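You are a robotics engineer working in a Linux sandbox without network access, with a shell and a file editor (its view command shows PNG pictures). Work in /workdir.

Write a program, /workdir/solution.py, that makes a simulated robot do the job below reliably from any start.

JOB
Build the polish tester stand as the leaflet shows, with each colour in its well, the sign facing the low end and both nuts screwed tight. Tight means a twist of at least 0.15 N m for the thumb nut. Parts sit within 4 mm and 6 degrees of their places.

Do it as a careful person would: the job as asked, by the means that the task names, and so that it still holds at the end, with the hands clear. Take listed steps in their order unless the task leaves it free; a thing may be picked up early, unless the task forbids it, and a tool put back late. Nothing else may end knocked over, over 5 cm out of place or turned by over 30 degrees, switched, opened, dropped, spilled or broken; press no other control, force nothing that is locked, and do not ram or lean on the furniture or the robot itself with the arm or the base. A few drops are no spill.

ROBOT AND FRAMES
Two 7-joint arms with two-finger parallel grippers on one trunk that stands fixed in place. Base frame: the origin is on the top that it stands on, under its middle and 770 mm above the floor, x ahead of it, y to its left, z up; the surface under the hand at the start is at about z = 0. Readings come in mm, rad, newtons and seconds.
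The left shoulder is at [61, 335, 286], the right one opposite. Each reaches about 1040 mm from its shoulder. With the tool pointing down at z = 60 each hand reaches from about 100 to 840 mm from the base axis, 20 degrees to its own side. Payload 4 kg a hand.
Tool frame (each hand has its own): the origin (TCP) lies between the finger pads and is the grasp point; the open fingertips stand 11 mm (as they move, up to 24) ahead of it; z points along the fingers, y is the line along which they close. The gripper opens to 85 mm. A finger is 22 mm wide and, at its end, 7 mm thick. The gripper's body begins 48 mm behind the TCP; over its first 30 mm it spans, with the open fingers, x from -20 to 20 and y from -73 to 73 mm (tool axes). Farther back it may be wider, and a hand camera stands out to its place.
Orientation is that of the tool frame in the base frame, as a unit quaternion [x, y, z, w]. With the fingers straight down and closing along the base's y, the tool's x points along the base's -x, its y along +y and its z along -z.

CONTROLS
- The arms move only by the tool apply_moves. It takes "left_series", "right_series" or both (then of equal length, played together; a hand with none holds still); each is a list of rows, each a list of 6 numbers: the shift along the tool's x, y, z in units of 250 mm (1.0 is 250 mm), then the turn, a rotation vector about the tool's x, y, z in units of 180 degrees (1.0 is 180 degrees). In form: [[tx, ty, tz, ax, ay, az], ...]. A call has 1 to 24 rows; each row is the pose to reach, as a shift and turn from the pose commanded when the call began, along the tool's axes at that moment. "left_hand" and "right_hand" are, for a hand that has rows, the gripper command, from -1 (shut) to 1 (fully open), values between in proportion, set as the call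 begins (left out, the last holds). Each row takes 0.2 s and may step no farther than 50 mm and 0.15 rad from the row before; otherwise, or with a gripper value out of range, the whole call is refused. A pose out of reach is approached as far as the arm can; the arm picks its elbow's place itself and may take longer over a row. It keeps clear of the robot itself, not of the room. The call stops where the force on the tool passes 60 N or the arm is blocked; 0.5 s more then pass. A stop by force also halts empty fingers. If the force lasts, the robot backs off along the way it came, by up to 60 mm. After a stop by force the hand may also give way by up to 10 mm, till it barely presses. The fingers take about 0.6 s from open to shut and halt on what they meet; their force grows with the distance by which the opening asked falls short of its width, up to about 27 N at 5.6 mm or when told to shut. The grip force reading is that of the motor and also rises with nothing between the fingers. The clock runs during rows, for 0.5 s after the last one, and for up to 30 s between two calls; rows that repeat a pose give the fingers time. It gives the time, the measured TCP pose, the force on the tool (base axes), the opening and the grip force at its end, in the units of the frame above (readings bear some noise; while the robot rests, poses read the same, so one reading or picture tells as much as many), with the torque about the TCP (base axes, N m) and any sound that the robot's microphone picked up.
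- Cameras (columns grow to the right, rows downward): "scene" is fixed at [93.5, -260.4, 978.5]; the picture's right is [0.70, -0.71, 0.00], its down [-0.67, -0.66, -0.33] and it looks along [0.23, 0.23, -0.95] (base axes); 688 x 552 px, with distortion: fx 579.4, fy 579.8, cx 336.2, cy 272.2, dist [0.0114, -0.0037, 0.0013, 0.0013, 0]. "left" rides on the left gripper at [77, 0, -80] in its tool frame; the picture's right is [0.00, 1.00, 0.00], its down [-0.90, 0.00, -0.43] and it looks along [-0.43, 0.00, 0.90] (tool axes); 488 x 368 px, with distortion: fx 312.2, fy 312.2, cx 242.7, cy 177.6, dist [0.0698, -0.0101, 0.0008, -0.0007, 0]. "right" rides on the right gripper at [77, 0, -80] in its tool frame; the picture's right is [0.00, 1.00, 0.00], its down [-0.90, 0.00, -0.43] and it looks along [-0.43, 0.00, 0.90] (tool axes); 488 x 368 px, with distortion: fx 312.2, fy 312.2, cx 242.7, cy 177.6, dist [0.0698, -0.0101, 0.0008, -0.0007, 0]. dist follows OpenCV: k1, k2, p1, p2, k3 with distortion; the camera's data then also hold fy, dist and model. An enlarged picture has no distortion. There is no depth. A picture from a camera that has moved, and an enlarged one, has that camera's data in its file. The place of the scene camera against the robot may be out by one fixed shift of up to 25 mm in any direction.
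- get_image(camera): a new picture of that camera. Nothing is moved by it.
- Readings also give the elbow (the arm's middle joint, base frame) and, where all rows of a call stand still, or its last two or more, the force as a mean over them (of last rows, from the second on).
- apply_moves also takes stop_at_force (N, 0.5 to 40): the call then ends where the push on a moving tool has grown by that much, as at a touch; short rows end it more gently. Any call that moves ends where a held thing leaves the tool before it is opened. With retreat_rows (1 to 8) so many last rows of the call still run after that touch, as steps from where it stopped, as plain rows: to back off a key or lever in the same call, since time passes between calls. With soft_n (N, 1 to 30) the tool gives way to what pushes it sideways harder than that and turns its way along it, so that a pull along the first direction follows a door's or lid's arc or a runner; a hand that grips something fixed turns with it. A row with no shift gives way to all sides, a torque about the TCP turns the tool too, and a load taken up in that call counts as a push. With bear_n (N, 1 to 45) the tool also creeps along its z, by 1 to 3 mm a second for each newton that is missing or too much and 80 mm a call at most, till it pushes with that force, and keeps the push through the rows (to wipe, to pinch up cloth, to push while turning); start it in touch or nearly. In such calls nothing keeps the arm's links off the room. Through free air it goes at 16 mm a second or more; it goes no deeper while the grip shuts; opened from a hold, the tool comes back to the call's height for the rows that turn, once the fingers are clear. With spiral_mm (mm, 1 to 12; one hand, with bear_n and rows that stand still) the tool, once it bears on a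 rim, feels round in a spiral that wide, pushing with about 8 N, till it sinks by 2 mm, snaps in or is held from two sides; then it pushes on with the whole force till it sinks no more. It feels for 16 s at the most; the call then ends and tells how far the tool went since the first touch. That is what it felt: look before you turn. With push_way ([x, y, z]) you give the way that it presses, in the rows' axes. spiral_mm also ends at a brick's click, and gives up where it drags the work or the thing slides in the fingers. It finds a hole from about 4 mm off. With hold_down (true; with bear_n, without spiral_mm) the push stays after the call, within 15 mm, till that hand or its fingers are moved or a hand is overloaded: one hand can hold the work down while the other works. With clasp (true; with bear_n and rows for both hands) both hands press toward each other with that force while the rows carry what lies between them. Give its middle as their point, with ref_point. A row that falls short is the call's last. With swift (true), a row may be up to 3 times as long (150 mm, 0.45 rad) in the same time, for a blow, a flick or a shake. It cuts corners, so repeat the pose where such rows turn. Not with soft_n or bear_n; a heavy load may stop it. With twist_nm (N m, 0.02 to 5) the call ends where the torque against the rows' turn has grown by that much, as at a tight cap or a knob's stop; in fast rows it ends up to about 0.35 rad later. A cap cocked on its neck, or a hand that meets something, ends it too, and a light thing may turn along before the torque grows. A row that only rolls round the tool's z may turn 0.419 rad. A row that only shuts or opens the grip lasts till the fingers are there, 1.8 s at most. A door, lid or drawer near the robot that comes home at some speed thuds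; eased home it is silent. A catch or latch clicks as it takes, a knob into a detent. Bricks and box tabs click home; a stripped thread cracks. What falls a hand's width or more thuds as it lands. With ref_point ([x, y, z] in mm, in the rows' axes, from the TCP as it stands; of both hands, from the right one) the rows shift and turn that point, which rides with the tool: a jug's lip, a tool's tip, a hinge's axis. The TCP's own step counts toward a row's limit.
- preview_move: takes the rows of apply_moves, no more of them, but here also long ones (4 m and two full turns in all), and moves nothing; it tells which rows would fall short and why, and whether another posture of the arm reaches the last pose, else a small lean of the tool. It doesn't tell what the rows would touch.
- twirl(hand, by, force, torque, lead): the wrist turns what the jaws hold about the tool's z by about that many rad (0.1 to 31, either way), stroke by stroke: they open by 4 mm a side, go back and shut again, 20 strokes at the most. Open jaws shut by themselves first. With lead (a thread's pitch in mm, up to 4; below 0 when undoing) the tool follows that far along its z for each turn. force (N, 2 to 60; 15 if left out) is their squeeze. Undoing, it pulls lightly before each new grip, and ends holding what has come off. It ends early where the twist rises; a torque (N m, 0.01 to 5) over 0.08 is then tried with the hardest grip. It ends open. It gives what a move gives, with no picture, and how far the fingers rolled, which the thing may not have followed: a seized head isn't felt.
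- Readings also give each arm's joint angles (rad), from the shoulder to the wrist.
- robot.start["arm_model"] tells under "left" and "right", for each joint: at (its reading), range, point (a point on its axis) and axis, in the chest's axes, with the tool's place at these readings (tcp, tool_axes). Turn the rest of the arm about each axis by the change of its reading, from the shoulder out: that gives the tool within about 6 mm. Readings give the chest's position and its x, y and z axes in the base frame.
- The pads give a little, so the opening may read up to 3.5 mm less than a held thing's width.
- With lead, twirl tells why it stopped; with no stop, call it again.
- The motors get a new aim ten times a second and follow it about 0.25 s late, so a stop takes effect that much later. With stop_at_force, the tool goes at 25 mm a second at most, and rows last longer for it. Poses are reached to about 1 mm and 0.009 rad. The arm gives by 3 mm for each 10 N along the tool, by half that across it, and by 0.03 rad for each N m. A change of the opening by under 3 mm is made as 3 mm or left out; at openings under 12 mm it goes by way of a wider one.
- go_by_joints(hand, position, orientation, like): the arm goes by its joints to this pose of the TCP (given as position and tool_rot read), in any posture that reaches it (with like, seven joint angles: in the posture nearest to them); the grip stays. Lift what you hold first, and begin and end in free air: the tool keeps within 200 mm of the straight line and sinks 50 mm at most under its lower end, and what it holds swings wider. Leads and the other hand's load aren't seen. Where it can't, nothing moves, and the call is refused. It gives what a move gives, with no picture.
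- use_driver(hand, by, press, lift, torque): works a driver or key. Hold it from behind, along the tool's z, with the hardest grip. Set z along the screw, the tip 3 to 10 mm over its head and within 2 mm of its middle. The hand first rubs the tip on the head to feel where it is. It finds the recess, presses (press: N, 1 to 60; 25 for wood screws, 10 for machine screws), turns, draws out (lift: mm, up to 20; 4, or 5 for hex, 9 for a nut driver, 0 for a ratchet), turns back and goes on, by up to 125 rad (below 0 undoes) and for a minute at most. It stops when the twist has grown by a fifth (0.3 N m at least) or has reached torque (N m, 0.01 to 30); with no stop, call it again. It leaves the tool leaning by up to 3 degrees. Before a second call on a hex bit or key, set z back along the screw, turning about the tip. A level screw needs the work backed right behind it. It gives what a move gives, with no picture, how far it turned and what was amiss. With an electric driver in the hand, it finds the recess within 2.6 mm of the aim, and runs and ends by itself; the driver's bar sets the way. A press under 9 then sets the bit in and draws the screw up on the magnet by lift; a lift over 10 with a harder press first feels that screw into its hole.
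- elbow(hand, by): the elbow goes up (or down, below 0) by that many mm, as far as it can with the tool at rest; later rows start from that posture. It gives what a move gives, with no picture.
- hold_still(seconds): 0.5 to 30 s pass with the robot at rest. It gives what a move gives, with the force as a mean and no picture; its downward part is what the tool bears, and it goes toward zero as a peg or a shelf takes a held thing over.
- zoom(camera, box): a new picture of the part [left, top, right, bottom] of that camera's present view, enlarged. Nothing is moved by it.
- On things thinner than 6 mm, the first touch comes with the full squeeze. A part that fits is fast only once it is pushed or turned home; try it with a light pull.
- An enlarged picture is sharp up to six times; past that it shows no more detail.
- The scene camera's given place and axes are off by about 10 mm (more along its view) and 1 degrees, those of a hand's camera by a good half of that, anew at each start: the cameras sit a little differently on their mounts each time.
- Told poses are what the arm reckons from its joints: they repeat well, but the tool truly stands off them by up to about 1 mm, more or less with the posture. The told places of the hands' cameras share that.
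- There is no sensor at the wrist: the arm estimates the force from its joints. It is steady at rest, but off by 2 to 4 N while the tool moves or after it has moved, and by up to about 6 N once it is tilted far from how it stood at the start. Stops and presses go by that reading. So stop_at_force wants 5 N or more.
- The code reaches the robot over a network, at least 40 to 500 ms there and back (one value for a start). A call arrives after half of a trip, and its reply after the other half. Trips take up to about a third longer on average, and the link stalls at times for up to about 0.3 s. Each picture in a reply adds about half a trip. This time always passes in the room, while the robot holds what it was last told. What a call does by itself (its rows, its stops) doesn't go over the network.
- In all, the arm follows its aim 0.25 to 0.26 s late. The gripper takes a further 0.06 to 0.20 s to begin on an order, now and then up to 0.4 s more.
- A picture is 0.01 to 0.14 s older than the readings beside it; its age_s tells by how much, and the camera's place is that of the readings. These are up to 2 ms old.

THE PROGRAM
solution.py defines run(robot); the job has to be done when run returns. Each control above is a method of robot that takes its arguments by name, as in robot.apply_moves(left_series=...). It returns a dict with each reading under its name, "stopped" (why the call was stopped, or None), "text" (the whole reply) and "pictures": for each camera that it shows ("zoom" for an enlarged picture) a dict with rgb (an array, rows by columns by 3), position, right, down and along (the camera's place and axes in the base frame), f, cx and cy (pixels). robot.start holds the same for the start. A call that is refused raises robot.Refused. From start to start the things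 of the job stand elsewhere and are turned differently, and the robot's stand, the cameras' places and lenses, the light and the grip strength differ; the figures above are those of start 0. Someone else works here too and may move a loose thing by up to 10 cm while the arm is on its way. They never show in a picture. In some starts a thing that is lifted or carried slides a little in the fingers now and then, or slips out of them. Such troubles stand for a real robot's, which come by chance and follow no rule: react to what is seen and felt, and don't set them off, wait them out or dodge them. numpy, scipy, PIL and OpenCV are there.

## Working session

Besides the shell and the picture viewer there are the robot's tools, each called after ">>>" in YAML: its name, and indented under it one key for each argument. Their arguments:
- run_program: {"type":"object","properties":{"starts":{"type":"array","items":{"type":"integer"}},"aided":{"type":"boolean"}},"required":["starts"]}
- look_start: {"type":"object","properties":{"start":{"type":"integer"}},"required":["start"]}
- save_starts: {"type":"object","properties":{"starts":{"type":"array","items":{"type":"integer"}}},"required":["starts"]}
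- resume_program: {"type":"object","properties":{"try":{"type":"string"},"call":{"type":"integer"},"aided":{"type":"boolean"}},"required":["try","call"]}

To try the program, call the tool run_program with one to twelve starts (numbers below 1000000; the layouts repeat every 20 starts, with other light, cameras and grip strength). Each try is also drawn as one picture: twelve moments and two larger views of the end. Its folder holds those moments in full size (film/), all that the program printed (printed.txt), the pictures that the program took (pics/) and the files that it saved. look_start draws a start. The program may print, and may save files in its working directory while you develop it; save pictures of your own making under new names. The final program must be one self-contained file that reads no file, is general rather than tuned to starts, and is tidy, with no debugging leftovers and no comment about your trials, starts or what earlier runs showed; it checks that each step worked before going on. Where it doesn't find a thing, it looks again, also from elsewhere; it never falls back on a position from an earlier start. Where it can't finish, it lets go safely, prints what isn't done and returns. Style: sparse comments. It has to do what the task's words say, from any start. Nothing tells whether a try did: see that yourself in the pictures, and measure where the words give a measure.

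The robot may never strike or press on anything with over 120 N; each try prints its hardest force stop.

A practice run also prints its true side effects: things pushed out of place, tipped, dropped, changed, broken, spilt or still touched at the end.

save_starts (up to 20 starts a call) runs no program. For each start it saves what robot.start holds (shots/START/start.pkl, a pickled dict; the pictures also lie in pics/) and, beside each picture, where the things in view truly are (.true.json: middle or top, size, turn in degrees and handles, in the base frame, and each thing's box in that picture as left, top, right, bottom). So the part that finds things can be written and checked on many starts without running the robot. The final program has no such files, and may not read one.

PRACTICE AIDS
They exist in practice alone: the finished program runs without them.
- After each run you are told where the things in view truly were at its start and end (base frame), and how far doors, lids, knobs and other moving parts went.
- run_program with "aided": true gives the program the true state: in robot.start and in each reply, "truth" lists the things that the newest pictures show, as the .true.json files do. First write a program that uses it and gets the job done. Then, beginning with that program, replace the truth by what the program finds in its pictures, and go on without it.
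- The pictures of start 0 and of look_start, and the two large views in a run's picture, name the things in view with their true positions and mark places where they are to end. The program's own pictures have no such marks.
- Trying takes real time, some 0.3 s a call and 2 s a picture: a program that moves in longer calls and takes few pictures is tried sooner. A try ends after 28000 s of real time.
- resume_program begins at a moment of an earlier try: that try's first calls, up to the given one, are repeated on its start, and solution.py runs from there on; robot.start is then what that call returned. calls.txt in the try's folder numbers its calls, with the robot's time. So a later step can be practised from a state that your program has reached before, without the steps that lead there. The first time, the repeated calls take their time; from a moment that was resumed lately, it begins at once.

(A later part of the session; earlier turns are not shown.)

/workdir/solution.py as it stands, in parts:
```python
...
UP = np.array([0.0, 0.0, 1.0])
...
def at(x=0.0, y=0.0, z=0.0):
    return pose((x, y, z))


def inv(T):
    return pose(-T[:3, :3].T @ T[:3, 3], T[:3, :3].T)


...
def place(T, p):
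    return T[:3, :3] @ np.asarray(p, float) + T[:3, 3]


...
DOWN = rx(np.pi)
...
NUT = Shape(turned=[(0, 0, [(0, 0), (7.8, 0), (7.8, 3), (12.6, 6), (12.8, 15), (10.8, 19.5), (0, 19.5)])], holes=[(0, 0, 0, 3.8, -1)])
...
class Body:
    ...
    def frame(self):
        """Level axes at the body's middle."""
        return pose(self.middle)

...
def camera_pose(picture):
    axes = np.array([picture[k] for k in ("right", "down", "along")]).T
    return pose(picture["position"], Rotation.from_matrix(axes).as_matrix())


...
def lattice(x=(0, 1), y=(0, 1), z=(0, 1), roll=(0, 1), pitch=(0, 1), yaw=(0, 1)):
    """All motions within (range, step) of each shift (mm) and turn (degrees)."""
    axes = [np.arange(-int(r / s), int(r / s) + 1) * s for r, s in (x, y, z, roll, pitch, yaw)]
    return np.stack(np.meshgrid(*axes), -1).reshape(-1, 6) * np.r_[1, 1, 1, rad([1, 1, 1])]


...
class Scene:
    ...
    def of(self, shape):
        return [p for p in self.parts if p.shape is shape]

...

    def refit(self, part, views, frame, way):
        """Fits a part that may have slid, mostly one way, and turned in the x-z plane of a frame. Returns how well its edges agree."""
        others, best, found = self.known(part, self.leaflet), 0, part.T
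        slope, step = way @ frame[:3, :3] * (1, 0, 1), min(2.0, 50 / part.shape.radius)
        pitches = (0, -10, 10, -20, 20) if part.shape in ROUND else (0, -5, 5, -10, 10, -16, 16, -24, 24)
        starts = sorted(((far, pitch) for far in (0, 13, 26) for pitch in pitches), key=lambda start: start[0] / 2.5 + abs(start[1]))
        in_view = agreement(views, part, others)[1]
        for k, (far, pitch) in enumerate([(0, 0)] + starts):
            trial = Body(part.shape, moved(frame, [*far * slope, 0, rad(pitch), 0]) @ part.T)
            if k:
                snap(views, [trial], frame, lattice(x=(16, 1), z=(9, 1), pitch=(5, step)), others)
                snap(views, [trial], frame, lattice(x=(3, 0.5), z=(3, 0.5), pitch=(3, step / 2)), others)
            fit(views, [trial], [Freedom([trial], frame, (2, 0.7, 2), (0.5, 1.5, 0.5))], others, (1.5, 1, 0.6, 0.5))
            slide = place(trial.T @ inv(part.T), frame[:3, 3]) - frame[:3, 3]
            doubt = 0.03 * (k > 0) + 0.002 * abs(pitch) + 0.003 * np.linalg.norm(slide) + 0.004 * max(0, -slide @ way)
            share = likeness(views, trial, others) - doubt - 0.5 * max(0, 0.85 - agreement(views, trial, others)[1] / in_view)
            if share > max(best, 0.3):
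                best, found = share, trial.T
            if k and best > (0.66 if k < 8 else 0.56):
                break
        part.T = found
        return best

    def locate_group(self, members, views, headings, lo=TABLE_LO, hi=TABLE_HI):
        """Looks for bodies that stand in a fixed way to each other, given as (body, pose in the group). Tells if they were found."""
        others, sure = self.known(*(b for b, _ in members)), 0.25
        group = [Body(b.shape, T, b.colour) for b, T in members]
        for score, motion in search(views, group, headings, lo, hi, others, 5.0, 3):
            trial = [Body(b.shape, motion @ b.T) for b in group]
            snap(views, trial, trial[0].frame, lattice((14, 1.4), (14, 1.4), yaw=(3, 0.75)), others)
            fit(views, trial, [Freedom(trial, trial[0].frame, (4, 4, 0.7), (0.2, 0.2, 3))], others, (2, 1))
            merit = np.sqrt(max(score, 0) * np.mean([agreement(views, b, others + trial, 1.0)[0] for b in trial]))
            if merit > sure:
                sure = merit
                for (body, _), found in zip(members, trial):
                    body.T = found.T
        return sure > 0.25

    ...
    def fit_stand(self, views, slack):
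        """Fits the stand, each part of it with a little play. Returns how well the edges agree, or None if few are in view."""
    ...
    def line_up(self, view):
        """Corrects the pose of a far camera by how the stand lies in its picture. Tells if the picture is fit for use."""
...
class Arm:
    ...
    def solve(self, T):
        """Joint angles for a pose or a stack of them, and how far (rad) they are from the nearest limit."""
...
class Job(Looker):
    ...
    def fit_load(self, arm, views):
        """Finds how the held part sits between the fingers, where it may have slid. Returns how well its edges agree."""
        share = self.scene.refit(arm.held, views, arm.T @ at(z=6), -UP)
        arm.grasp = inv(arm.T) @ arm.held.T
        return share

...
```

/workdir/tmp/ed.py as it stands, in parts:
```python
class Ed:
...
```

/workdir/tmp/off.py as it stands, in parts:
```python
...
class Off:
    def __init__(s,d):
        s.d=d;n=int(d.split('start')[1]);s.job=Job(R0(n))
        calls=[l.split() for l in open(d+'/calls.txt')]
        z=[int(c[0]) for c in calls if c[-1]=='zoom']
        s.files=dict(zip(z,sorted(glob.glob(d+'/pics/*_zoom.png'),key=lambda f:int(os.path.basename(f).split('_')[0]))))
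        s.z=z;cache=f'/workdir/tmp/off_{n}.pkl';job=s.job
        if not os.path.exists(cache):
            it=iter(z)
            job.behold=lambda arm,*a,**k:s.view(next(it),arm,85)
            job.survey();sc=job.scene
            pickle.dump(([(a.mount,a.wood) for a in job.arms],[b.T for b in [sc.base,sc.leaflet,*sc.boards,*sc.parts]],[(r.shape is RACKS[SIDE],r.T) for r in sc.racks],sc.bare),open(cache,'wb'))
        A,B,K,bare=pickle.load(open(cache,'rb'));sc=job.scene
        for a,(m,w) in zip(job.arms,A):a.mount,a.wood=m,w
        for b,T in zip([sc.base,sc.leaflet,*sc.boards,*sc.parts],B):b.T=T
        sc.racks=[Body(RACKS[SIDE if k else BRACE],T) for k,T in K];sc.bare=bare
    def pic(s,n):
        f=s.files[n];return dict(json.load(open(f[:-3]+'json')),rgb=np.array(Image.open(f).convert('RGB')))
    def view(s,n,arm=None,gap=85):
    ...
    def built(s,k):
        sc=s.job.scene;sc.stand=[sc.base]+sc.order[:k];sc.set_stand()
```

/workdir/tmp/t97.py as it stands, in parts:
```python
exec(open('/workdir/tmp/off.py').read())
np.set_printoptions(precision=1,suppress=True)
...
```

```bash
cd /workdir; nproc
grep -ln "def refit" src/*.py; head -12 dev.py
cat > tmp/t98.py <<'E'
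import sys,inspect
exec(open('/workdir/tmp/off.py').read())
np.set_printoptions(precision=1,suppress=True)
src=open('/workdir/tmp/solution_029.py').read()
a=src.index('    def refit(');b=src.index('    def locate_group')
import textwrap
old=textwrap.dedent(src[a:b]);new=old.replace("lattice(x=(16, 1), z=(9, 1), pitch=(5, step))","lattice(x=(16, 1), y=(2.5, 1.25), z=(9, 1), pitch=(5, step))")
assert new!=old
exec(old.replace('def refit','def refit_old'));exec(new.replace('def refit','def refit_new'))
d=sys.argv[1];o=Off(d);o.built(12);sc=o.job.scene;base0=sc.base.T.copy()
C=[l.split() for l in open(d+'/calls.txt') if l.split()[0].isdigit()];kind={int(c[0]):c[-1] for c in C}
for p in sc.of(NUT):p.T=None
nut=sc.of(NUT)[0]
for n in o.z:
    if n<300 or kind.get(n+1)!='zoom':continue
    T=camera_pose(o.pic(n))@inv(o.job.arms[0].camera);q=place(inv(base0),T[:3,3])
    if T[2,2]>-0.99 or not 215<T[2,3]<262 or np.hypot(abs(q[0])-74,q[1]-55)>15:continue
    if abs(T[2,3]-243.5)<3:continue
    best=None
    for arm in o.job.arms:
        V=o.view(n,arm,gap=25);sc.base.T=base0;nut.T=None
        if arm.solve(V.tool)[1]<-0.1:continue
        s=sc.fit_stand([V],6.0) or 0
        s+=0.3*(arm is o.view(n).arm)
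        if best is None or s>best[0]:best=s,V,sc.base.T
    if best is None:continue
    _,V,sc.base.T=best;sc.fit_stand([V],3.0);F=o.view(n+1,V.arm.other);views=[V,F] if sc.line_up(F) else [V]
    out=[]
    for f in (refit_old,refit_new):
        nut.T=V.tool@inv(at(z=30)@DOWN);s=f(sc,nut,views,V.tool@at(z=6),-UP);G=inv(V.tool)@nut.T
        out.append((s,G[:3,3],np.degrees(np.arccos(-G[2,2]))))
    print(d[-3:],n,V.arm.hand[0],len(views),' | '.join('%.2f %s %.0f'%x for x in out),'<<<' if np.linalg.norm(out[0][1]-out[1][1])>1.5 else '',flush=True)
E
ls -d runs/033* runs/028* | timeout 540 xargs -P $(nproc) -I{} sh -c 'OMP_NUM_THREADS=1 OPENBLAS_NUM_THREADS=1 python3 tmp/t98.py /workdir/{} 2>&1' > tmp/t98.txt; sort tmp/t98.txt
```

```text
2
src/e_scene.py
import glob,pickle,sys,time,json,os
for _f in sorted(glob.glob('/workdir/src/*.py')):exec(compile(open(_f).read(),_f,'exec'))
np.set_printoptions(precision=2,suppress=True,linewidth=170)
NOM=pose([77,0,-80],Rotation.from_matrix(np.array([[0,1,0],[-.9028,0,-.43],[-.43,0,.9028]]).T).as_matrix())
SHAPES={'base':BASE,'side':SIDE,'brace':BRACE,'tray':TRAY,'sign':SIGN,'polish tester':BOTTLE,'nut':NUT}
def truth_bodies(truth):
    L={(t['name'],tuple(t['centre'])):t for l in truth if l for t in l};out=[]
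    for t in L.values():
        for k,S in SHAPES.items():
            if k in t['name'] and 'board' not in t['name']:
                if any(b.name==t['name'] and np.linalg.norm(b.middle-t['centre'])<20 for b in out):continue
                tilt=t['tilt'];T=at(*t['centre'])@rz(rad(t['yaw']))
  out.append((s,G[:3,3],np.degrees(np.arccos(-G[2,2]))))
/workdir/tmp/t98.py:31: RuntimeWarning: invalid value encountered in arccos
200 417 l 2 0.82 [-0.5 -0.4 31. ] 1 | 0.82 [-0.5 -0.4 31. ] 1 
200 731 r 2 0.00 [ 0. -0. 30.] 0 | 0.00 [ 0. -0. 30.] 0 
203 386 r 2 0.61 [ 0.  -0.4 30.5] 1 | 0.61 [ 0.  -0.4 30.5] 1 
203 531 r 2 0.80 [-0.  -0.5 30.7] 0 | 0.80 [-0.  -0.5 30.7] 0 
204 372 r 2 0.83 [-1.   0.2 30.7] 0 | 0.83 [-1.   0.2 30.7] 0 
204 384 r 2 0.82 [-1.3  0.2 30.3] 2 | 0.82 [-1.3  0.2 30.3] 2 
204 542 r 2 0.63 [ 1.1 -0.2 27.8] 1 | 0.63 [ 1.1 -0.2 27.8] 1 
205 464 r 2 0.82 [-0.7 -0.6 30.9] 0 | 0.82 [-0.7 -0.6 30.9] 0 
205 605 r 1 0.76 [-4.3  0.8 24. ] 0 | 0.76 [-4.7  0.8 24.4] 1 
206 384 l 2 0.61 [-0.  -0.1 30.5] 1 | 0.61 [-0.  -0.1 30.5] 1 
206 522 l 2 0.65 [-0.6 -0.1 31.2] 0 | 0.65 [-0.6 -0.1 31.2] 0 
208 343 l 2 0.82 [-1.4  0.3 31.3] 0 | 0.82 [-1.4  0.3 31.3] 0 
208 451 l 2 0.79 [ 0.1  0.4 30.3] 0 | 0.79 [ 0.1  0.4 30.3] 0 
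209 404 l 2 0.82 [-0.4  0.8 30.9] 0 | 0.82 [-0.4  0.8 30.9] 0 
209 554 l 2 0.70 [-0.4  0.8 31.3] 0 | 0.70 [-0.4  0.8 31.3] 0 
210 339 l 2 0.78 [-0.9  0.3 31. ] 1 | 0.78 [-0.9  0.3 31. ] 1 
210 448 r 2 0.00 [ 0.  0. 30.] 0 | 0.51 [-8.2  2.5 34.9] 1 <<<
213 383 l 2 0.65 [-0.4  0.5 29.3] 0 | 0.65 [-0.4  0.5 29.3] 0 
213 563 l 2 0.78 [-2.4  0.2 30.9] 1 | 0.78 [-2.4  0.2 30.9] 1 
216 357 l 2 0.82 [-0.4 -0.6 30. ] 0 | 0.82 [-0.4 -0.6 30. ] 0 
216 462 l 2 0.64 [ 1.  -0.6 29.5] 1 | 0.64 [ 1.  -0.6 29.5] 1 
216 465 l 2 0.60 [ 0.3 -0.6 30. ] 1 | 0.60 [ 0.3 -0.6 30. ] 1 
217 386 l 2 0.63 [ 0.8 -0.1 29.4] 0 | 0.63 [ 0.8 -0.1 29.4] 0 
217 599 r 2 0.66 [-0.5 -0.7 30.1] 0 | 0.66 [-0.5 -0.7 30.1] 0 
219 443 r 2 0.60 [ 0.7 -0.3 30.8] 1 | 0.60 [ 0.7 -0.3 30.8] 1 
219 446 r 2 0.60 [ 0.7 -0.3 30.7] 1 | 0.60 [ 0.7 -0.3 30.7] 1 
219 593 r 2 0.00 [ 0. -0. 30.] 0 | 0.31 [-5.5  2.  34.2] 2 <<<
220 356 l 2 0.73 [-0.5  0.3 28.3] 3 | 0.73 [-0.5  0.3 28.3] 3 
220 359 l 2 0.64 [ 0.3  0.3 29. ] 1 | 0.64 [ 0.3  0.3 29. ] 1 
220 529 r 2 0.54 [-0.2 -1.  29.7] 0 | 0.54 [-0.2 -1.  29.7] 0 
221 355 r 2 0.73 [ 0.3  0.4 29.6] 0 | 0.73 [ 0.3  0.4 29.6] 0 
221 471 r 2 0.68 [ 1.   0.4 29.4] 0 | 0.68 [ 1.   0.4 29.4] 0 
222 383 l 2 0.53 [-0.   0.4 29.5] 1 | 0.53 [-0.   0.4 29.5] 1 
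222 586 l 2 0.80 [-1.4  1.2 30.3] 0 | 0.80 [-1.4  1.2 30.3] 0 
222 598 l 2 0.59 [ 0.3  1.  28.5] 1 | 0.67 [-1.7  1.3 28.4] 4 <<<
227 371 l 2 0.79 [-1.7 -0.4 34.3] 2 | 0.79 [-1.7 -0.4 34.3] 2 
227 374 l 2 0.69 [-0.1 -0.4 33.2] 1 | 0.69 [-0.1 -0.4 33.2] 1 
227 478 l 2 0.57 [ 0.7 -0.4 29.1] 0 | 0.57 [ 0.7 -0.4 29.1] 0 
230 374 l 2 0.67 [-0.9  1.  31.7] 0 | 0.67 [-0.9  1.  31.7] 0 
230 489 l 2 0.61 [ 0.   1.  30.6] 1 | 0.61 [ 0.   1.  30.6] 1 
231 406 l 1 0.80 [ 3.1 -1.4 35.9] 0 | 0.80 [ 3.2 -1.4 35.8] 0 
231 409 l 1 0.79 [ 3.2 -1.4 35.8] 0 | 0.79 [ 3.3 -1.4 35.7] 0 
231 421 l 1 0.78 [ 3.1 -1.4 35.5] 1 | 0.78 [ 2.7 -1.4 35.7] 2 
231 539 r 2 0.41 [ 0.5  0.5 29.1] 0 | 0.80 [-2.1  2.2 31.5] 1 <<<
231 542 r 2 0.38 [ 0.3  0.5 29.6] 0 | 0.78 [-1.6  2.2 31.1] 0 <<<
231 605 r 2 0.44 [ 0.3  1.1 30.1] 0 | 0.81 [-1.2  2.2 31.9] 0 <<<
231 608 r 2 0.46 [-0.5  0.9 30.7] 0 | 0.81 [-1.1  2.2 31.9] 0 <<<
232 341 l 2 0.65 [ 1.6 -0.8 29.8] 2 | 0.65 [ 1.6 -0.8 29.8] 2 
232 344 l 2 0.67 [ 1.2 -0.7 30. ] 1 | 0.67 [ 1.2 -0.7 30. ] 1 
232 450 l 2 0.60 [ 1.6 -0.8 29.3] 1 | 0.60 [ 1.6 -0.8 29.3] 1 
233 374 l 2 0.72 [-0.7 -1.  31.1] 0 | 0.72 [-0.7 -1.  31.1] 0 
233 595 r 2 0.00 [ 0. -0. 30.] nan | 0.62 [-4.  -3.8 30.9] 4 <<<
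234 350 l 2 0.77 [-0.2  0.4 29.3] 0 | 0.77 [-0.2  0.4 29.3] 0 
234 475 r 2 0.56 [-0.4  1.5 31.1] 0 | 0.61 [ 1.8  1.7 29.1] 1 <<<
234 485 r 2 0.62 [ 0.7  1.6 30. ] 0 | 0.62 [ 0.7  1.6 30. ] 0 
235 370 r 2 0.70 [-0.9 -0.4 30.5] 1 | 0.70 [-0.9 -0.4 30.5] 1 
235 382 r 2 0.68 [-0.8 -0.3 30.3] 1 | 0.68 [-0.8 -0.3 30.3] 1 
235 505 l 2 0.75 [ 0.   0.  30.4] 1 | 0.75 [ 0.   0.  30.4] 1 
237 379 l 2 0.59 [ 0.8  0.  27.9] 1 | 0.59 [ 0.8  0.  27.9] 1 
237 527 l 2 0.68 [-0.4 -0.  30.2] 0 | 0.68 [-0.4 -0.  30.2] 0 
238 383 r 2 0.85 [-0.6  0.9 30.8] 1 | 0.85 [-0.6  0.9 30.8] 1 
238 386 r 2 0.61 [-0.   0.9 28.6] 3 | 0.63 [ 0.1  1.  28.8] 2 
238 517 r 2 0.85 [-0.7  0.9 31.6] 1 | 0.85 [-0.7  0.9 31.6] 1 
238 520 r 2 0.85 [-0.6  0.9 31.5] 1 | 0.85 [-0.6  0.9 31.5] 1 
```

```bash
cd /workdir; f=$(grep -l "def fit_load" src/*.py); python3 - "$f" <<'E'
import sys
exec(open('tmp/ed.py').read())
with Ed('src/e_scene.py') as r:
    r('def refit(self, part, views, frame, way):\n        """Fits a part that may have slid, mostly one way, and turned in the x-z plane of a frame. Returns how well its edges agree."""',
      'def refit(self, part, views, frame, way, across=0.0):\n        """Fits a part that may have slid, mostly one way, and turned in the x-z plane of a frame. Returns how well its edges agree.\n        It is also looked for up to across (mm) off that plane."""')
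    r('lattice(x=(16, 1), z=(9, 1), pitch=(5, step))','lattice(x=(16, 1), y=(across, 1.25), z=(9, 1), pitch=(5, step))')
with Ed(sys.argv[1]) as r:
    r('self.scene.refit(arm.held, views, arm.T @ at(z=6), -UP)','self.scene.refit(arm.held, views, arm.T @ at(z=6), -UP, 2.5 * (arm.held.shape is NUT))')
E
python3 build.py final; diff tmp/solution_029.py solution.py
cat > tmp/t99.py <<'E'
exec(open('/workdir/tmp/off.py').read())
o=Off('/workdir/runs/033_start231');o.built(13);sc=o.job.scene;nut=sc.order[13]
V=o.view(539,'r',gap=25);sc.fit_stand([V],4.0);arm=V.arm;arm.T=V.tool;arm.held=nut;nut.T=V.tool@inv(at(z=30)@DOWN)
t=time.time();print(o.job.fit_load(arm,[V]),arm.grasp[:3,3],time.time()-t)
print(np.array_equal(lattice(x=(16,1),y=(0.0,1.25),z=(9,1),pitch=(5,2)),lattice(x=(16,1),z=(9,1),pitch=(5,2))))
E
python3 tmp/t99.py; cp solution.py tmp/solution_034.py
```

```text
942,943c942,944
<     def refit(self, part, views, frame, way):
<         """Fits a part that may have slid, mostly one way, and turned in the x-z plane of a frame. Returns how well its edges agree."""
---
>     def refit(self, part, views, frame, way, across=0.0):
>         """Fits a part that may have slid, mostly one way, and turned in the x-z plane of a frame. Returns how well its edges agree.
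>         It is also looked for up to across (mm) off that plane."""
952c953
<                 snap(views, [trial], frame, lattice(x=(16, 1), z=(9, 1), pitch=(5, step)), others)
---
>                 snap(views, [trial], frame, lattice(x=(16, 1), y=(across, 1.25), z=(9, 1), pitch=(5, step)), others)
1885c1886
<         share = self.scene.refit(arm.held, views, arm.T @ at(z=6), -UP)
---
>         share = self.scene.refit(arm.held, views, arm.T @ at(z=6), -UP, 2.5 * (arm.held.shape is NUT))
0.8018045076530971 [-2.06  2.19 31.53] 0.04224562644958496
True
```

>>> run_program:
  starts: [240,242,243,244,245,246,249,251,253,256,257,259]
  aided: false

```text
start 240: the program ran to its end; ended at 1291 s after 678 calls; force stops 0; side effects: none; picture: runs/036_start240/film.png
truly, at the start (base frame, mm): tester stand base middle [332.0, 13.0, 14.0], turned -18.0 degrees; stepped side middle [355.0, -280.0, 93.0], turned -90.0 degrees; well tray middle [172.0, 240.0, 16.0], turned 81.0 degrees; stepped side middle [355.0, -335.0, 93.0], turned -90.0 degrees; well tray middle [254.0, 316.0, 16.0], turned 90.0 degrees; notched brace middle [323.0, 262.0, 26.0], turned -93.0 degrees; header sign middle [410.0, 230.0, 36.0], turned 84.0 degrees; red polish tester middle [438.0, -193.0, 44.0], turned 4.0 degrees; orange polish tester middle [311.0, -237.0, 44.0], turned -126.0 degrees; yellow polish tester middle [286.0, -164.0, 44.0], turned 73.0 degrees; green polish tester middle [340.0, -173.0, 44.0], turned -16.0 degrees; blue polish tester middle [126.0, -155.0, 15.0], turned -92.0 degrees; purple polish tester middle [412.0, -137.0, 44.0], turned 107.0 degrees; thumb nut middle [210.0, -218.0, 18.0], turned 171.0 degrees; thumb nut middle [219.0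, -399.0, 10.0], turned 108.0 degrees; leaflet middle [649.0, -63.0, 133.0], turned -90.0 degrees
truly, at the end (base frame, mm): tester stand base middle [332.0, 14.0, 14.0], turned -18.0 degrees; stepped side middle [262.0, 36.0, 99.0], turned -18.0 degrees; well tray middle [318.0, -26.0, 56.0], turned -18.0 degrees; stepped side middle [402.0, -9.0, 99.0], turned -18.0 degrees; well tray middle [335.0, 23.0, 90.0], turned -18.0 degrees; notched brace middle [340.0, 38.0, 64.0], turned -18.0 degrees; header sign middle [349.0, 66.0, 192.0], turned -18.0 degrees; red polish tester middle [275.0, -11.0, 88.0], turned -44.0 degrees; orange polish tester middle [318.0, -27.0, 88.0], turned -174.0 degrees; yellow polish tester middle [362.0, -40.0, 88.0], turned -49.0 degrees; green polish tester middle [292.0, 35.0, 122.0], turned 86.0 degrees; blue polish tester middle [335.0, 22.0, 122.0], turned -33.0 degrees; purple polish tester middle [377.0, 8.0, 122.0], turned 30.0 degrees; thumb nut middle [279.0, 88.0, 182.0], turned -42.0 degrees; thumb nut middle [419.0, 43.0, 182.0], turned -112.0 degrees; stand parts board middle [289.0, 264.0, 10.0], turned -93.0 degrees
nut: it lies otherwise than it seemed

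start 242: the program ran to its end; ended at 1146 s after 583 calls; force stops 0; side effects: none; picture: runs/036_start242/film.png
truly, at the start (base frame, mm): tester stand base middle [317.0, 45.0, 14.0], turned 156.0 degrees; stepped side middle [355.0, -280.0, 93.0], turned -90.0 degrees; well tray middle [189.0, 298.0, 16.0], turned -63.0 degrees; stepped side middle [355.0, -335.0, 93.0], turned -90.0 degrees; well tray middle [296.0, 320.0, 16.0], turned -75.0 degrees; notched brace middle [350.0, 308.0, 26.0], turned -84.0 degrees; header sign middle [420.0, 315.0, 36.0], turned -84.0 degrees; red polish tester middle [411.0, -187.0, 44.0], turned -122.0 degrees; orange polish tester middle [210.0, -227.0, 44.0], turned -99.0 degrees; yellow polish tester middle [300.0, -150.0, 44.0], turned -90.0 degrees; green polish tester middle [401.0, -245.0, 44.0], turned -84.0 degrees; blue polish tester middle [225.0, -150.0, 44.0], turned -90.0 degrees; purple polish tester middle [300.0, -210.0, 44.0], turned -90.0 degrees; thumb nut middle [225.0, -287.0, 18.0], turned -100.0 degrees; thumb nut middle [220.0, -335.0, 18.0], turned -90.0 degrees; leaflet middle [650.0, -65.0, 133.0], turned -87.0 degrees
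truly, at the end (base frame, mm): tester stand base middle [317.0, 45.0, 14.0], turned 156.0 degrees; stepped side middle [384.0, 15.0, 99.0], turned 156.0 degrees; well tray middle [335.0, 83.0, 56.0], turned 156.0 degrees; stepped side middle [250.0, 74.0, 99.0], turned 156.0 degrees; well tray middle [314.0, 35.0, 90.0], turned -24.0 degrees; notched brace middle [306.0, 20.0, 64.0], turned -24.0 degrees; header sign middle [294.0, -5.0, 192.0], turned 156.0 degrees; red polish tester middle [376.0, 66.0, 88.0], turned 49.0 degrees; orange polish tester middle [335.0, 85.0, 88.0], turned 102.0 degrees; yellow polish tester middle [295.0, 102.0, 88.0], turned 6.0 degrees; green polish tester middle [355.0, 17.0, 122.0], turned 116.0 degrees; blue polish tester middle [315.0, 35.0, 122.0], turned 51.0 degrees; purple polish tester middle [274.0, 53.0, 122.0], turned 51.0 degrees; thumb nut middle [227.0, 24.0, 182.0], turned 24.0 degrees; thumb nut middle [362.0, -36.0, 182.0], turned 9.0 degrees; polish board middle [315.0, -240.0, 10.0], turned -90.0 degrees

start 243: the program ran to its end; ended at 1308 s after 675 calls; force stops 0; side effects: none; picture: runs/036_start243/film.png
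truly, at the start (base frame, mm): tester stand base middle [347.0, -136.0, 14.0], turned -2.0 degrees; stepped side middle [414.0, -426.0, 93.0], turned -88.0 degrees; well tray middle [257.0, 89.0, 16.0], turned -89.0 degrees; stepped side middle [415.0, -481.0, 93.0], turned -88.0 degrees; well tray middle [331.0, 90.0, 16.0], turned -89.0 degrees; notched brace middle [401.0, 91.0, 26.0], turned -89.0 degrees; header sign middle [472.0, 92.0, 36.0], turned -89.0 degrees; red polish tester middle [461.0, -300.0, 44.0], turned 29.0 degrees; orange polish tester middle [189.0, -358.0, 16.0], turned 92.0 degrees; yellow polish tester middle [355.0, -297.0, 44.0], turned -88.0 degrees; green polish tester middle [497.0, -364.0, 44.0], turned 93.0 degrees; blue polish tester middle [280.0, -300.0, 44.0], turned -88.0 degrees; purple polish tester middle [356.0, -357.0, 44.0], turned -88.0 degrees; thumb nut middle [262.0, -441.0, 18.0], turned 43.0 degrees; thumb nut middle [233.0, -512.0, 10.0], turned 63.0 degrees; leaflet middle [691.0, -158.0, 133.0], turned -94.0 degrees
truly, at the end (base frame, mm): tester stand base middle [349.0, -138.0, 14.0], turned -3.0 degrees; stepped side middle [275.0, -135.0, 99.0], turned -3.0 degrees; well tray middle [349.0, -130.0, 90.0], turned 177.0 degrees; stepped side middle [423.0, -142.0, 99.0], turned -3.0 degrees; well tray middle [346.0, -182.0, 56.0], turned -3.0 degrees; notched brace middle [350.0, -113.0, 64.0], turned 177.0 degrees; header sign middle [351.0, -84.0, 192.0], turned -2.0 degrees; red polish tester middle [301.0, -181.0, 88.0], turned -3.0 degrees; orange polish tester middle [345.0, -183.0, 88.0], turned 73.0 degrees; yellow polish tester middle [391.0, -185.0, 88.0], turned -91.0 degrees; green polish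 tester middle [303.0, -128.0, 122.0], turned 113.0 degrees; blue polish tester middle [349.0, -131.0, 122.0], turned -106.0 degrees; purple polish tester middle [394.0, -133.0, 122.0], turned -121.0 degrees; thumb nut middle [426.0, -87.0, 182.0], turned 7.0 degrees; thumb nut middle [277.0, -80.0, 182.0], turned -55.0 degrees; stand parts board middle [367.0, 91.0, 10.0], turned -89.0 degrees
truly, parts that move: white drawer unit top drawer slides from 0 (shut) to 250 (open) mm: -0 at the start, -0 to -0 on the way, -0 at the end
green tester: it slipped out of the fingers
nut: it doesn't look as expected

start 244: the program ran to its end; ended at 1133 s after 579 calls; force stops 0; side effects: none; picture: runs/036_start244/film.png
truly, at the start (base frame, mm): tester stand base middle [334.0, -132.0, 14.0], turned -162.0 degrees; stepped side middle [417.0, -429.0, 93.0], turned -86.0 degrees; well tray middle [234.0, 95.0, 16.0], turned 94.0 degrees; stepped side middle [421.0, -484.0, 93.0], turned -86.0 degrees; well tray middle [323.0, 125.0, 16.0], turned -85.0 degrees; notched brace middle [393.0, 131.0, 26.0], turned -85.0 degrees; header sign middle [461.0, 93.0, 36.0], turned 74.0 degrees; red polish tester middle [415.0, -288.0, 44.0], turned 81.0 degrees; orange polish tester middle [183.0, -356.0, 15.0], turned 95.0 degrees; yellow polish tester middle [357.0, -331.0, 44.0], turned 174.0 degrees; green polish tester middle [484.0, -359.0, 44.0], turned 13.0 degrees; blue polish tester middle [487.0, -303.0, 44.0], turned 2.0 degrees; purple polish tester middle [427.0, -376.0, 44.0], turned -55.0 degrees; thumb nut middle [302.0, -423.0, 18.0], turned -169.0 degrees; thumb nut middle [259.0, -487.0, 18.0], turned 120.0 degrees; stand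 parts board middle [359.0, 128.0, 10.0], turned -85.0 degrees
truly, at the end (base frame, mm): tester stand base middle [335.0, -133.0, 14.0], turned -162.0 degrees; stepped side middle [405.0, -110.0, 99.0], turned -162.0 degrees; well tray middle [321.0, -92.0, 56.0], turned 18.0 degrees; stepped side middle [264.0, -155.0, 99.0], turned -162.0 degrees; well tray middle [337.0, -142.0, 90.0], turned -162.0 degrees; notched brace middle [342.0, -158.0, 64.0], turned -162.0 degrees; header sign middle [350.0, -186.0, 192.0], turned -162.0 degrees; red polish tester middle [363.0, -78.0, 88.0], turned -157.0 degrees; orange polish tester middle [320.0, -94.0, 88.0], turned 93.0 degrees; yellow polish tester middle [278.0, -106.0, 88.0], turned 11.0 degrees; green polish tester middle [379.0, -129.0, 122.0], turned -91.0 degrees; blue polish tester middle [337.0, -142.0, 122.0], turned 155.0 degrees; purple polish tester middle [294.0, -155.0, 122.0], turned 84.0 degrees; thumb nut middle [422.0, -162.0, 182.0], turned -175.0 degrees; thumb nut middle [281.0, -208.0, 182.0], turned 150.0 degrees; stand parts board middle [359.0, 128.0, 10.0], turned -85.0 degrees
nut: it doesn't look as expected

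start 245: the program ran to its end; ended at 1100 s after 585 calls; force stops 0; side effects: none; picture: runs/036_start245/film.png
truly, at the start (base frame, mm): tester stand base middle [328.0, 93.0, 14.0], turned -63.0 degrees; stepped side middle [405.0, -230.0, 93.0], turned -90.0 degrees; well tray middle [227.0, 337.0, 16.0], turned -90.0 degrees; stepped side middle [405.0, -285.0, 93.0], turned -90.0 degrees; well tray middle [300.0, 352.0, 16.0], turned -90.0 degrees; notched brace middle [371.0, 337.0, 26.0], turned -90.0 degrees; header sign middle [464.0, 334.0, 36.0], turned -102.0 degrees; red polish tester middle [487.0, -152.0, 44.0], turned -154.0 degrees; orange polish tester middle [526.0, -91.0, 33.0], turned 90.0 degrees; yellow polish tester middle [350.0, -100.0, 44.0], turned -90.0 degrees; green polish tester middle [174.0, -134.0, 16.0], turned 94.0 degrees; blue polish tester middle [409.0, -147.0, 44.0], turned 175.0 degrees; purple polish tester middle [286.0, -119.0, 44.0], turned 112.0 degrees; thumb nut middle [345.0, -181.0, 18.0], turned 55.0 degrees; thumb nut middle [293.0, -304.0, 18.0], turned 162.0 degrees; polish board middle [365.0, -190.0, 10.0], turned -90.0 degrees
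truly, at the end (base frame, mm): tester stand base middle [328.0, 93.0, 14.0], turned -63.0 degrees; stepped side middle [294.0, 159.0, 99.0], turned -63.0 degrees; well tray middle [334.0, 98.0, 90.0], turned 117.0 degrees; stepped side middle [361.0, 28.0, 99.0], turned -63.0 degrees; well tray middle [289.0, 74.0, 56.0], turned 117.0 degrees; notched brace middle [350.0, 105.0, 64.0], turned -63.0 degrees; header sign middle [376.0, 117.0, 192.0], turned -62.0 degrees; red polish tester middle [269.0, 115.0, 88.0], turned -157.0 degrees; orange polish tester middle [289.0, 75.0, 88.0], turned -94.0 degrees; yellow polish tester middle [309.0, 34.0, 88.0], turned -93.0 degrees; green polish tester middle [314.0, 137.0, 122.0], turned -18.0 degrees; blue polish tester middle [336.0, 97.0, 122.0], turned 82.0 degrees; purple polish tester middle [354.0, 58.0, 122.0], turned -24.0 degrees; thumb nut middle [410.0, 53.0, 182.0], turned -94.0 degrees; thumb nut middle [343.0, 184.0, 182.0], turned 55.0 degrees; stand parts board middle [337.0, 337.0, 10.0], turned -90.0 degrees
orange tester: it doesn't go in from this grip
nut: it doesn't look as expected

start 246: the program ran to its end; ended at 713 s after 275 calls; force stops 0; side effects: none; picture: runs/036_start246/film.png
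truly, at the start (base frame, mm): tester stand base middle [211.0, -126.0, 14.0], turned 150.0 degrees; stepped side middle [305.0, -430.0, 93.0], turned -90.0 degrees; well tray middle [125.0, 155.0, 16.0], turned 71.0 degrees; stepped side middle [305.0, -485.0, 93.0], turned -90.0 degrees; well tray middle [218.0, 113.0, 16.0], turned -90.0 degrees; notched brace middle [288.0, 114.0, 26.0], turned -90.0 degrees; header sign middle [434.0, 123.0, 8.0], turned -94.0 degrees; red polish tester middle [311.0, -287.0, 44.0], turned -155.0 degrees; orange polish tester middle [154.0, -334.0, 44.0], turned 2.0 degrees; yellow polish tester middle [374.0, -353.0, 44.0], turned -157.0 degrees; green polish tester middle [249.0, -290.0, 44.0], turned -50.0 degrees; blue polish tester middle [286.0, -387.0, 44.0], turned -159.0 degrees; purple polish tester middle [220.0, -384.0, 44.0], turned -178.0 degrees; thumb nut middle [170.0, -425.0, 18.0], turned -90.0 degrees; thumb nut middle [164.0, -504.0, 18.0], turned -134.0 degrees; leaflet middle [547.0, -51.0, 133.0], turned -95.0 degrees
truly, at the end (base frame, mm): tester stand base middle [212.0, -124.0, 14.0], turned 150.0 degrees; stepped side middle [276.0, -162.0, 99.0], turned 150.0 degrees; well tray middle [235.0, -88.0, 56.0], turned -30.0 degrees; stepped side middle [148.0, -88.0, 99.0], turned 150.0 degrees; well tray middle [251.0, -22.0, 16.0], turned 155.0 degrees; notched brace middle [199.0, -148.0, 64.0], turned -30.0 degrees; header sign middle [434.0, 123.0, 8.0], turned -94.0 degrees; red polish tester middle [311.0, -287.0, 44.0], turned -155.0 degrees; yellow polish tester middle [374.0, -353.0, 44.0], turned -157.0 degrees; blue polish tester middle [286.0, -387.0, 44.0], turned -159.0 degrees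; thumb nut middle [164.0, -504.0, 18.0], turned -134.0 degrees; stand parts board middle [254.0, 114.0, 10.0], turned -90.0 degrees; polish board middle [265.0, -390.0, 10.0], turned -90.0 degrees; leaflet middle [547.0, -51.0, 133.0], turned -95.0 degrees
tray: it slipped out of the fingers
tray: there is no way to take it
tray: there is no way to take it
tray: there is no way to take it
tray: there is no way to take it
tray: there is no way to take it
tray: there is no way to take it
tray: there is no way to take it
tray: there is no way to take it
tray: there is no way to take it
Stopped: too many attempts for the tray. Not fitted: tray, red tester, orange tester, yellow tester, green tester, blue tester, purple tester, sign, nut, nut.

start 249: the program ran to its end; ended at 1194 s after 625 calls; force stops 0; side effects: none; picture: runs/036_start249/film.png
truly, at the start (base frame, mm): tester stand base middle [227.0, -94.0, 14.0], turned 8.0 degrees; stepped side middle [305.0, -430.0, 93.0], turned -90.0 degrees; well tray middle [151.0, 181.0, 16.0], turned -97.0 degrees; stepped side middle [305.0, -485.0, 93.0], turned -90.0 degrees; well tray middle [234.0, 175.0, 16.0], turned 78.0 degrees; notched brace middle [294.0, 164.0, 26.0], turned -97.0 degrees; header sign middle [388.0, 177.0, 36.0], turned -97.0 degrees; red polish tester middle [393.0, -302.0, 44.0], turned 57.0 degrees; orange polish tester middle [290.0, -364.0, 44.0], turned -84.0 degrees; yellow polish tester middle [239.0, -305.0, 44.0], turned 115.0 degrees; green polish tester middle [350.0, -362.0, 44.0], turned -172.0 degrees; blue polish tester middle [175.0, -300.0, 44.0], turned -90.0 degrees; purple polish tester middle [229.0, -388.0, 44.0], turned -37.0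 degrees; thumb nut middle [170.0, -425.0, 18.0], turned -90.0 degrees; leaflet middle [581.0, -144.0, 133.0], turned -94.0 degrees; polish board middle [265.0, -390.0, 10.0], turned -90.0 degrees
truly, at the end (base frame, mm): tester stand base middle [228.0, -95.0, 14.0], turned 8.0 degrees; stepped side middle [155.0, -104.0, 99.0], turned 8.0 degrees; well tray middle [234.0, -138.0, 56.0], turned 8.0 degrees; stepped side middle [301.0, -85.0, 99.0], turned 8.0 degrees; well tray middle [226.0, -87.0, 90.0], turned -172.0 degrees; notched brace middle [224.0, -69.0, 64.0], turned -172.0 degrees; header sign middle [220.0, -40.0, 192.0], turned 8.0 degrees; red polish tester middle [190.0, -143.0, 88.0], turned 110.0 degrees; orange polish tester middle [234.0, -139.0, 88.0], turned -151.0 degrees; yellow polish tester middle [279.0, -132.0, 88.0], turned 92.0 degrees; green polish tester middle [182.0, -93.0, 122.0], turned -178.0 degrees; blue polish tester middle [225.0, -87.0, 122.0], turned 129.0 degrees; purple polish tester middle [271.0, -82.0, 122.0], turned -104.0 degrees; thumb nut middle [293.0, -31.0, 182.0], turned 105.0 degrees; thumb nut middle [147.0, -50.0, 182.0], turned -162.0 degrees; stand parts board middle [261.0, 168.0, 10.0], turned -97.0 degrees

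start 251: the program ran to its end; ended at 1279 s after 625 calls; force stops 0; side effects: none; picture: runs/036_start251/film.png
truly, at the start (base frame, mm): tester stand base middle [333.0, -105.0, 14.0], turned -77.0 degrees; stepped side middle [351.0, -427.0, 93.0], turned -86.0 degrees; well tray middle [197.0, 176.0, 16.0], turned -93.0 degrees; stepped side middle [355.0, -482.0, 93.0], turned -86.0 degrees; well tray middle [271.0, 172.0, 16.0], turned -93.0 degrees; notched brace middle [341.0, 169.0, 26.0], turned -93.0 degrees; header sign middle [412.0, 165.0, 36.0], turned -93.0 degrees; red polish tester middle [351.0, -288.0, 44.0], turned 109.0 degrees; orange polish tester middle [216.0, -367.0, 44.0], turned -86.0 degrees; yellow polish tester middle [286.0, -302.0, 44.0], turned -86.0 degrees; green polish tester middle [365.0, -356.0, 44.0], turned -86.0 degrees; blue polish tester middle [211.0, -307.0, 44.0], turned -86.0 degrees; purple polish tester middle [291.0, -361.0, 44.0], turned -86.0 degrees; thumb nut middle [225.0, -445.0, 18.0], turned -42.0 degrees; thumb nut middle [256.0, -509.0, 18.0], turned 161.0 degrees; leaflet middle [652.0, -176.0, 133.0], turned -87.0 degrees
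truly, at the end (base frame, mm): tester stand base middle [333.0, -106.0, 14.0], turned -77.0 degrees; stepped side middle [316.0, -33.0, 99.0], turned -77.0 degrees; well tray middle [292.0, -114.0, 56.0], turned -77.0 degrees; stepped side middle [350.0, -177.0, 99.0], turned -77.0 degrees; well tray middle [343.0, -102.0, 90.0], turned 103.0 degrees; notched brace middle [359.0, -99.0, 64.0], turned -77.0 degrees; header sign middle [386.0, -94.0, 192.0], turned -77.0 degrees; red polish tester middle [282.0, -71.0, 88.0], turned -29.0 degrees; orange polish tester middle [291.0, -115.0, 88.0], turned -147.0 degrees; yellow polish tester middle [303.0, -158.0, 88.0], turned -161.0 degrees; green polish tester middle [331.0, -60.0, 122.0], turned -42.0 degrees; blue polish tester middle [342.0, -104.0, 122.0], turned 137.0 degrees; purple polish tester middle [352.0, -148.0, 122.0], turned -133.0 degrees; thumb nut middle [404.0, -165.0, 182.0], turned 62.0 degrees; thumb nut middle [370.0, -21.0, 182.0], turned -96.0 degrees; stand parts board middle [307.0, 171.0, 10.0], turned -93.0 degrees

start 253: the program ran to its end; ended at 1577 s after 685 calls; force stops 0; side effects: none; picture: runs/036_start253/film.png
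truly, at the start (base frame, mm): tester stand base middle [313.0, 47.0, 14.0], turned 91.0 degrees; stepped side middle [405.0, -230.0, 93.0], turned -90.0 degrees; well tray middle [261.0, 311.0, 16.0], turned -86.0 degrees; stepped side middle [405.0, -285.0, 93.0], turned -90.0 degrees; well tray middle [335.0, 316.0, 16.0], turned -86.0 degrees; notched brace middle [405.0, 321.0, 26.0], turned -86.0 degrees; header sign middle [476.0, 326.0, 36.0], turned -86.0 degrees; red polish tester middle [425.0, -100.0, 44.0], turned -90.0 degrees; orange polish tester middle [325.0, -94.0, 44.0], turned -166.0 degrees; yellow polish tester middle [334.0, -191.0, 44.0], turned -158.0 degrees; green polish tester middle [476.0, -138.0, 44.0], turned 45.0 degrees; blue polish tester middle [275.0, -100.0, 44.0], turned -90.0 degrees; purple polish tester middle [401.0, -167.0, 44.0], turned 67.0 degrees; thumb nut middle [280.0, -232.0, 18.0], turned -31.0 degrees; thumb nut middle [287.0, -345.0, 10.0], turned 24.0 degrees; leaflet middle [684.0, 53.0, 133.0], turned -87.0 degrees
truly, at the end (base frame, mm): tester stand base middle [313.0, 47.0, 14.0], turned 91.0 degrees; stepped side middle [314.0, -27.0, 99.0], turned 91.0 degrees; well tray middle [356.0, 48.0, 56.0], turned -89.0 degrees; stepped side middle [311.0, 121.0, 99.0], turned 91.0 degrees; well tray middle [304.0, 46.0, 90.0], turned -89.0 degrees; notched brace middle [286.0, 47.0, 64.0], turned 91.0 degrees; header sign middle [257.0, 47.0, 192.0], turned 91.0 degrees; red polish tester middle [358.0, 2.0, 88.0], turned -29.0 degrees; orange polish tester middle [355.0, 49.0, 88.0], turned -74.0 degrees; yellow polish tester middle [355.0, 91.0, 88.0], turned -70.0 degrees; green polish tester middle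 [306.0, 1.0, 122.0], turned -119.0 degrees; blue polish tester middle [303.0, 46.0, 122.0], turned -44.0 degrees; purple polish tester middle [303.0, 90.0, 122.0], turned 113.0 degrees; thumb nut middle [259.0, -28.0, 182.0], turned -119.0 degrees; thumb nut middle [256.0, 120.0, 182.0], turned 17.0 degrees; polish board middle [365.0, -190.0, 10.0], turned -90.0 degrees
tray: it slipped out of the fingers
nut: it lies otherwise than it seemed

start 256: the program ran to its end; ended at 1203 s after 594 calls; force stops 0; side effects: none; picture: runs/036_start256/film.png
truly, at the start (base frame, mm): tester stand base middle [345.0, 95.0, 14.0], turned -112.0 degrees; stepped side middle [405.0, -230.0, 93.0], turned -90.0 degrees; well tray middle [233.0, 384.0, 16.0], turned 78.0 degrees; stepped side middle [405.0, -285.0, 93.0], turned -90.0 degrees; well tray middle [323.0, 345.0, 16.0], turned -85.0 degrees; notched brace middle [393.0, 351.0, 26.0], turned -85.0 degrees; header sign middle [467.0, 324.0, 36.0], turned 102.0 degrees; red polish tester middle [536.0, -85.0, 25.0], turned 97.0 degrees; orange polish tester middle [237.0, -152.0, 44.0], turned -72.0 degrees; yellow polish tester middle [366.0, -181.0, 44.0], turned -80.0 degrees; green polish tester middle [348.0, -101.0, 44.0], turned -172.0 degrees; blue polish tester middle [419.0, -109.0, 44.0], turned 128.0 degrees; purple polish tester middle [256.0, -90.0, 44.0], turned 125.0 degrees; thumb nut middle [291.0, -238.0, 18.0], turned -125.0 degrees; thumb nut middle [270.0, -285.0, 18.0], turned -90.0 degrees; stand parts board middle [359.0, 348.0, 10.0], turned -85.0 degrees
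truly, at the end (base frame, mm): tester stand base middle [345.0, 96.0, 14.0], turned -112.0 degrees; stepped side middle [373.0, 164.0, 99.0], turned -112.0 degrees; well tray middle [353.0, 92.0, 90.0], turned 68.0 degrees; stepped side middle [317.0, 27.0, 99.0], turned -112.0 degrees; well tray middle [306.0, 112.0, 56.0], turned 68.0 degrees; notched brace middle [369.0, 85.0, 64.0], turned 68.0 degrees; header sign middle [396.0, 74.0, 192.0], turned -112.0 degrees; red polish tester middle [324.0, 153.0, 88.0], turned -23.0 degrees; orange polish tester middle [306.0, 112.0, 88.0], turned -139.0 degrees; yellow polish tester middle [288.0, 70.0, 88.0], turned -162.0 degrees; green polish tester middle [369.0, 134.0, 122.0], turned 179.0 degrees; blue polish tester middle [354.0, 93.0, 122.0], turned -60.0 degrees; purple polish tester middle [336.0, 49.0, 122.0], turned 27.0 degrees; thumb nut middle [368.0, 6.0, 182.0], turned 34.0 degrees; thumb nut middle [424.0, 143.0, 182.0], turned 124.0 degrees; stand parts board middle [359.0, 348.0, 10.0], turned -85.0 degrees
brace: it doesn't go in from this grip

start 257: the program ran to its end; ended at 1264 s after 656 calls; force stops 0; side effects: none; picture: runs/036_start257/film.png
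truly, at the start (base frame, mm): tester stand base middle [303.0, 31.0, 14.0], turned 162.0 degrees; stepped side middle [355.0, -280.0, 93.0], turned -90.0 degrees; well tray middle [183.0, 260.0, 16.0], turned -86.0 degrees; stepped side middle [355.0, -335.0, 93.0], turned -90.0 degrees; well tray middle [257.0, 265.0, 16.0], turned -86.0 degrees; notched brace middle [327.0, 271.0, 26.0], turned -86.0 degrees; header sign middle [420.0, 334.0, 36.0], turned -131.0 degrees; red polish tester middle [219.0, -222.0, 44.0], turned -72.0 degrees; orange polish tester middle [126.0, -200.0, 16.0], turned -93.0 degrees; yellow polish tester middle [319.0, -138.0, 44.0], turned -40.0 degrees; green polish tester middle [403.0, -220.0, 44.0], turned -180.0 degrees; blue polish tester middle [250.0, -157.0, 44.0], turned 44.0 degrees; purple polish tester middle [288.0, -238.0, 44.0], turned 128.0 degrees; thumb nut middle [220.0, -275.0, 18.0], turned -90.0 degrees; thumb nut middle [211.0, -396.0, 10.0], turned -120.0 degrees; leaflet middle [596.0, -27.0, 133.0], turned -89.0 degrees
truly, at the end (base frame, mm): tester stand base middle [303.0, 31.0, 14.0], turned 162.0 degrees; stepped side middle [373.0, 7.0, 99.0], turned 162.0 degrees; well tray middle [317.0, 71.0, 56.0], turned -19.0 degrees; stepped side middle [233.0, 54.0, 99.0], turned 162.0 degrees; well tray middle [301.0, 21.0, 90.0], turned -19.0 degrees; notched brace middle [295.0, 6.0, 64.0], turned -19.0 degrees; header sign middle [286.0, -21.0, 192.0], turned 161.0 degrees; red polish tester middle [360.0, 55.0, 88.0], turned 150.0 degrees; orange polish tester middle [317.0, 71.0, 88.0], turned -154.0 degrees; yellow polish tester middle [276.0, 86.0, 88.0], turned 166.0 degrees; green polish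 tester middle [344.0, 6.0, 122.0], turned 26.0 degrees; blue polish tester middle [302.0, 21.0, 122.0], turned 131.0 degrees; purple polish tester middle [259.0, 36.0, 122.0], turned -146.0 degrees; thumb nut middle [356.0, -45.0, 182.0], turned -89.0 degrees; thumb nut middle [216.0, 2.0, 182.0], turned -106.0 degrees; polish board middle [315.0, -240.0, 10.0], turned -90.0 degrees
truly, parts that move: white drawer unit top drawer slides from 0 (shut) to 250 (open) mm: -0 at the start, -0 to -0 on the way, -0 at the end
nut: it doesn't look as expected
nut: it lies otherwise than it seemed

start 259: the program ran to its end; ended at 1261 s after 676 calls; force stops 0; side effects: none; picture: runs/036_start259/film.png
truly, at the start (base frame, mm): tester stand base middle [285.0, -118.0, 14.0], turned -13.0 degrees; stepped side middle [295.0, -421.0, 93.0], turned -88.0 degrees; well tray middle [145.0, 119.0, 16.0], turned -93.0 degrees; stepped side middle [297.0, -476.0, 93.0], turned -88.0 degrees; well tray middle [219.0, 115.0, 16.0], turned -93.0 degrees; notched brace middle [289.0, 111.0, 26.0], turned -93.0 degrees; header sign middle [348.0, 154.0, 36.0], turned 80.0 degrees; red polish tester middle [282.0, -293.0, 44.0], turned 179.0 degrees; orange polish tester middle [158.0, -363.0, 44.0], turned -119.0 degrees; yellow polish tester middle [267.0, -365.0, 44.0], turned -171.0 degrees; green polish tester middle [313.0, -351.0, 44.0], turned -88.0 degrees; blue polish tester middle [233.0, -290.0, 44.0], turned -9.0 degrees; purple polish tester middle [424.0, -303.0, 15.0], turned -89.0 degrees; thumb nut middle [220.0, -340.0, 18.0], turned -151.0 degrees; leaflet middle [556.0, -165.0, 133.0], turned -90.0 degrees; polish board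 middle [254.0, -382.0, 10.0], turned -88.0 degrees
truly, at the end (base frame, mm): tester stand base middle [286.0, -120.0, 14.0], turned -14.0 degrees; stepped side middle [214.0, -103.0, 99.0], turned -14.0 degrees; well tray middle [287.0, -113.0, 90.0], turned 166.0 degrees; stepped side middle [357.0, -139.0, 99.0], turned -14.0 degrees; well tray middle [275.0, -163.0, 56.0], turned -14.0 degrees; notched brace middle [292.0, -96.0, 64.0], turned 166.0 degrees; header sign middle [299.0, -68.0, 192.0], turned -14.0 degrees; red polish tester middle [231.0, -154.0, 88.0], turned 90.0 degrees; orange polish tester middle [275.0, -163.0, 88.0], turned -131.0 degrees; yellow polish tester middle [319.0, -175.0, 88.0], turned 75.0 degrees; green polish tester middle [242.0, -103.0, 122.0], turned -177.0 degrees; blue polish tester middle [286.0, -114.0, 122.0], turned -79.0 degrees; purple polish tester middle [330.0, -124.0, 122.0], turned 86.0 degrees; thumb nut middle [228.0, -49.0, 182.0], turned 135.0 degrees; thumb nut middle [371.0, -85.0, 182.0], turned -54.0 degrees; stand parts board middle [255.0, 113.0, 10.0], turned -93.0 degrees
purple tester: it slipped out of the fingers
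```

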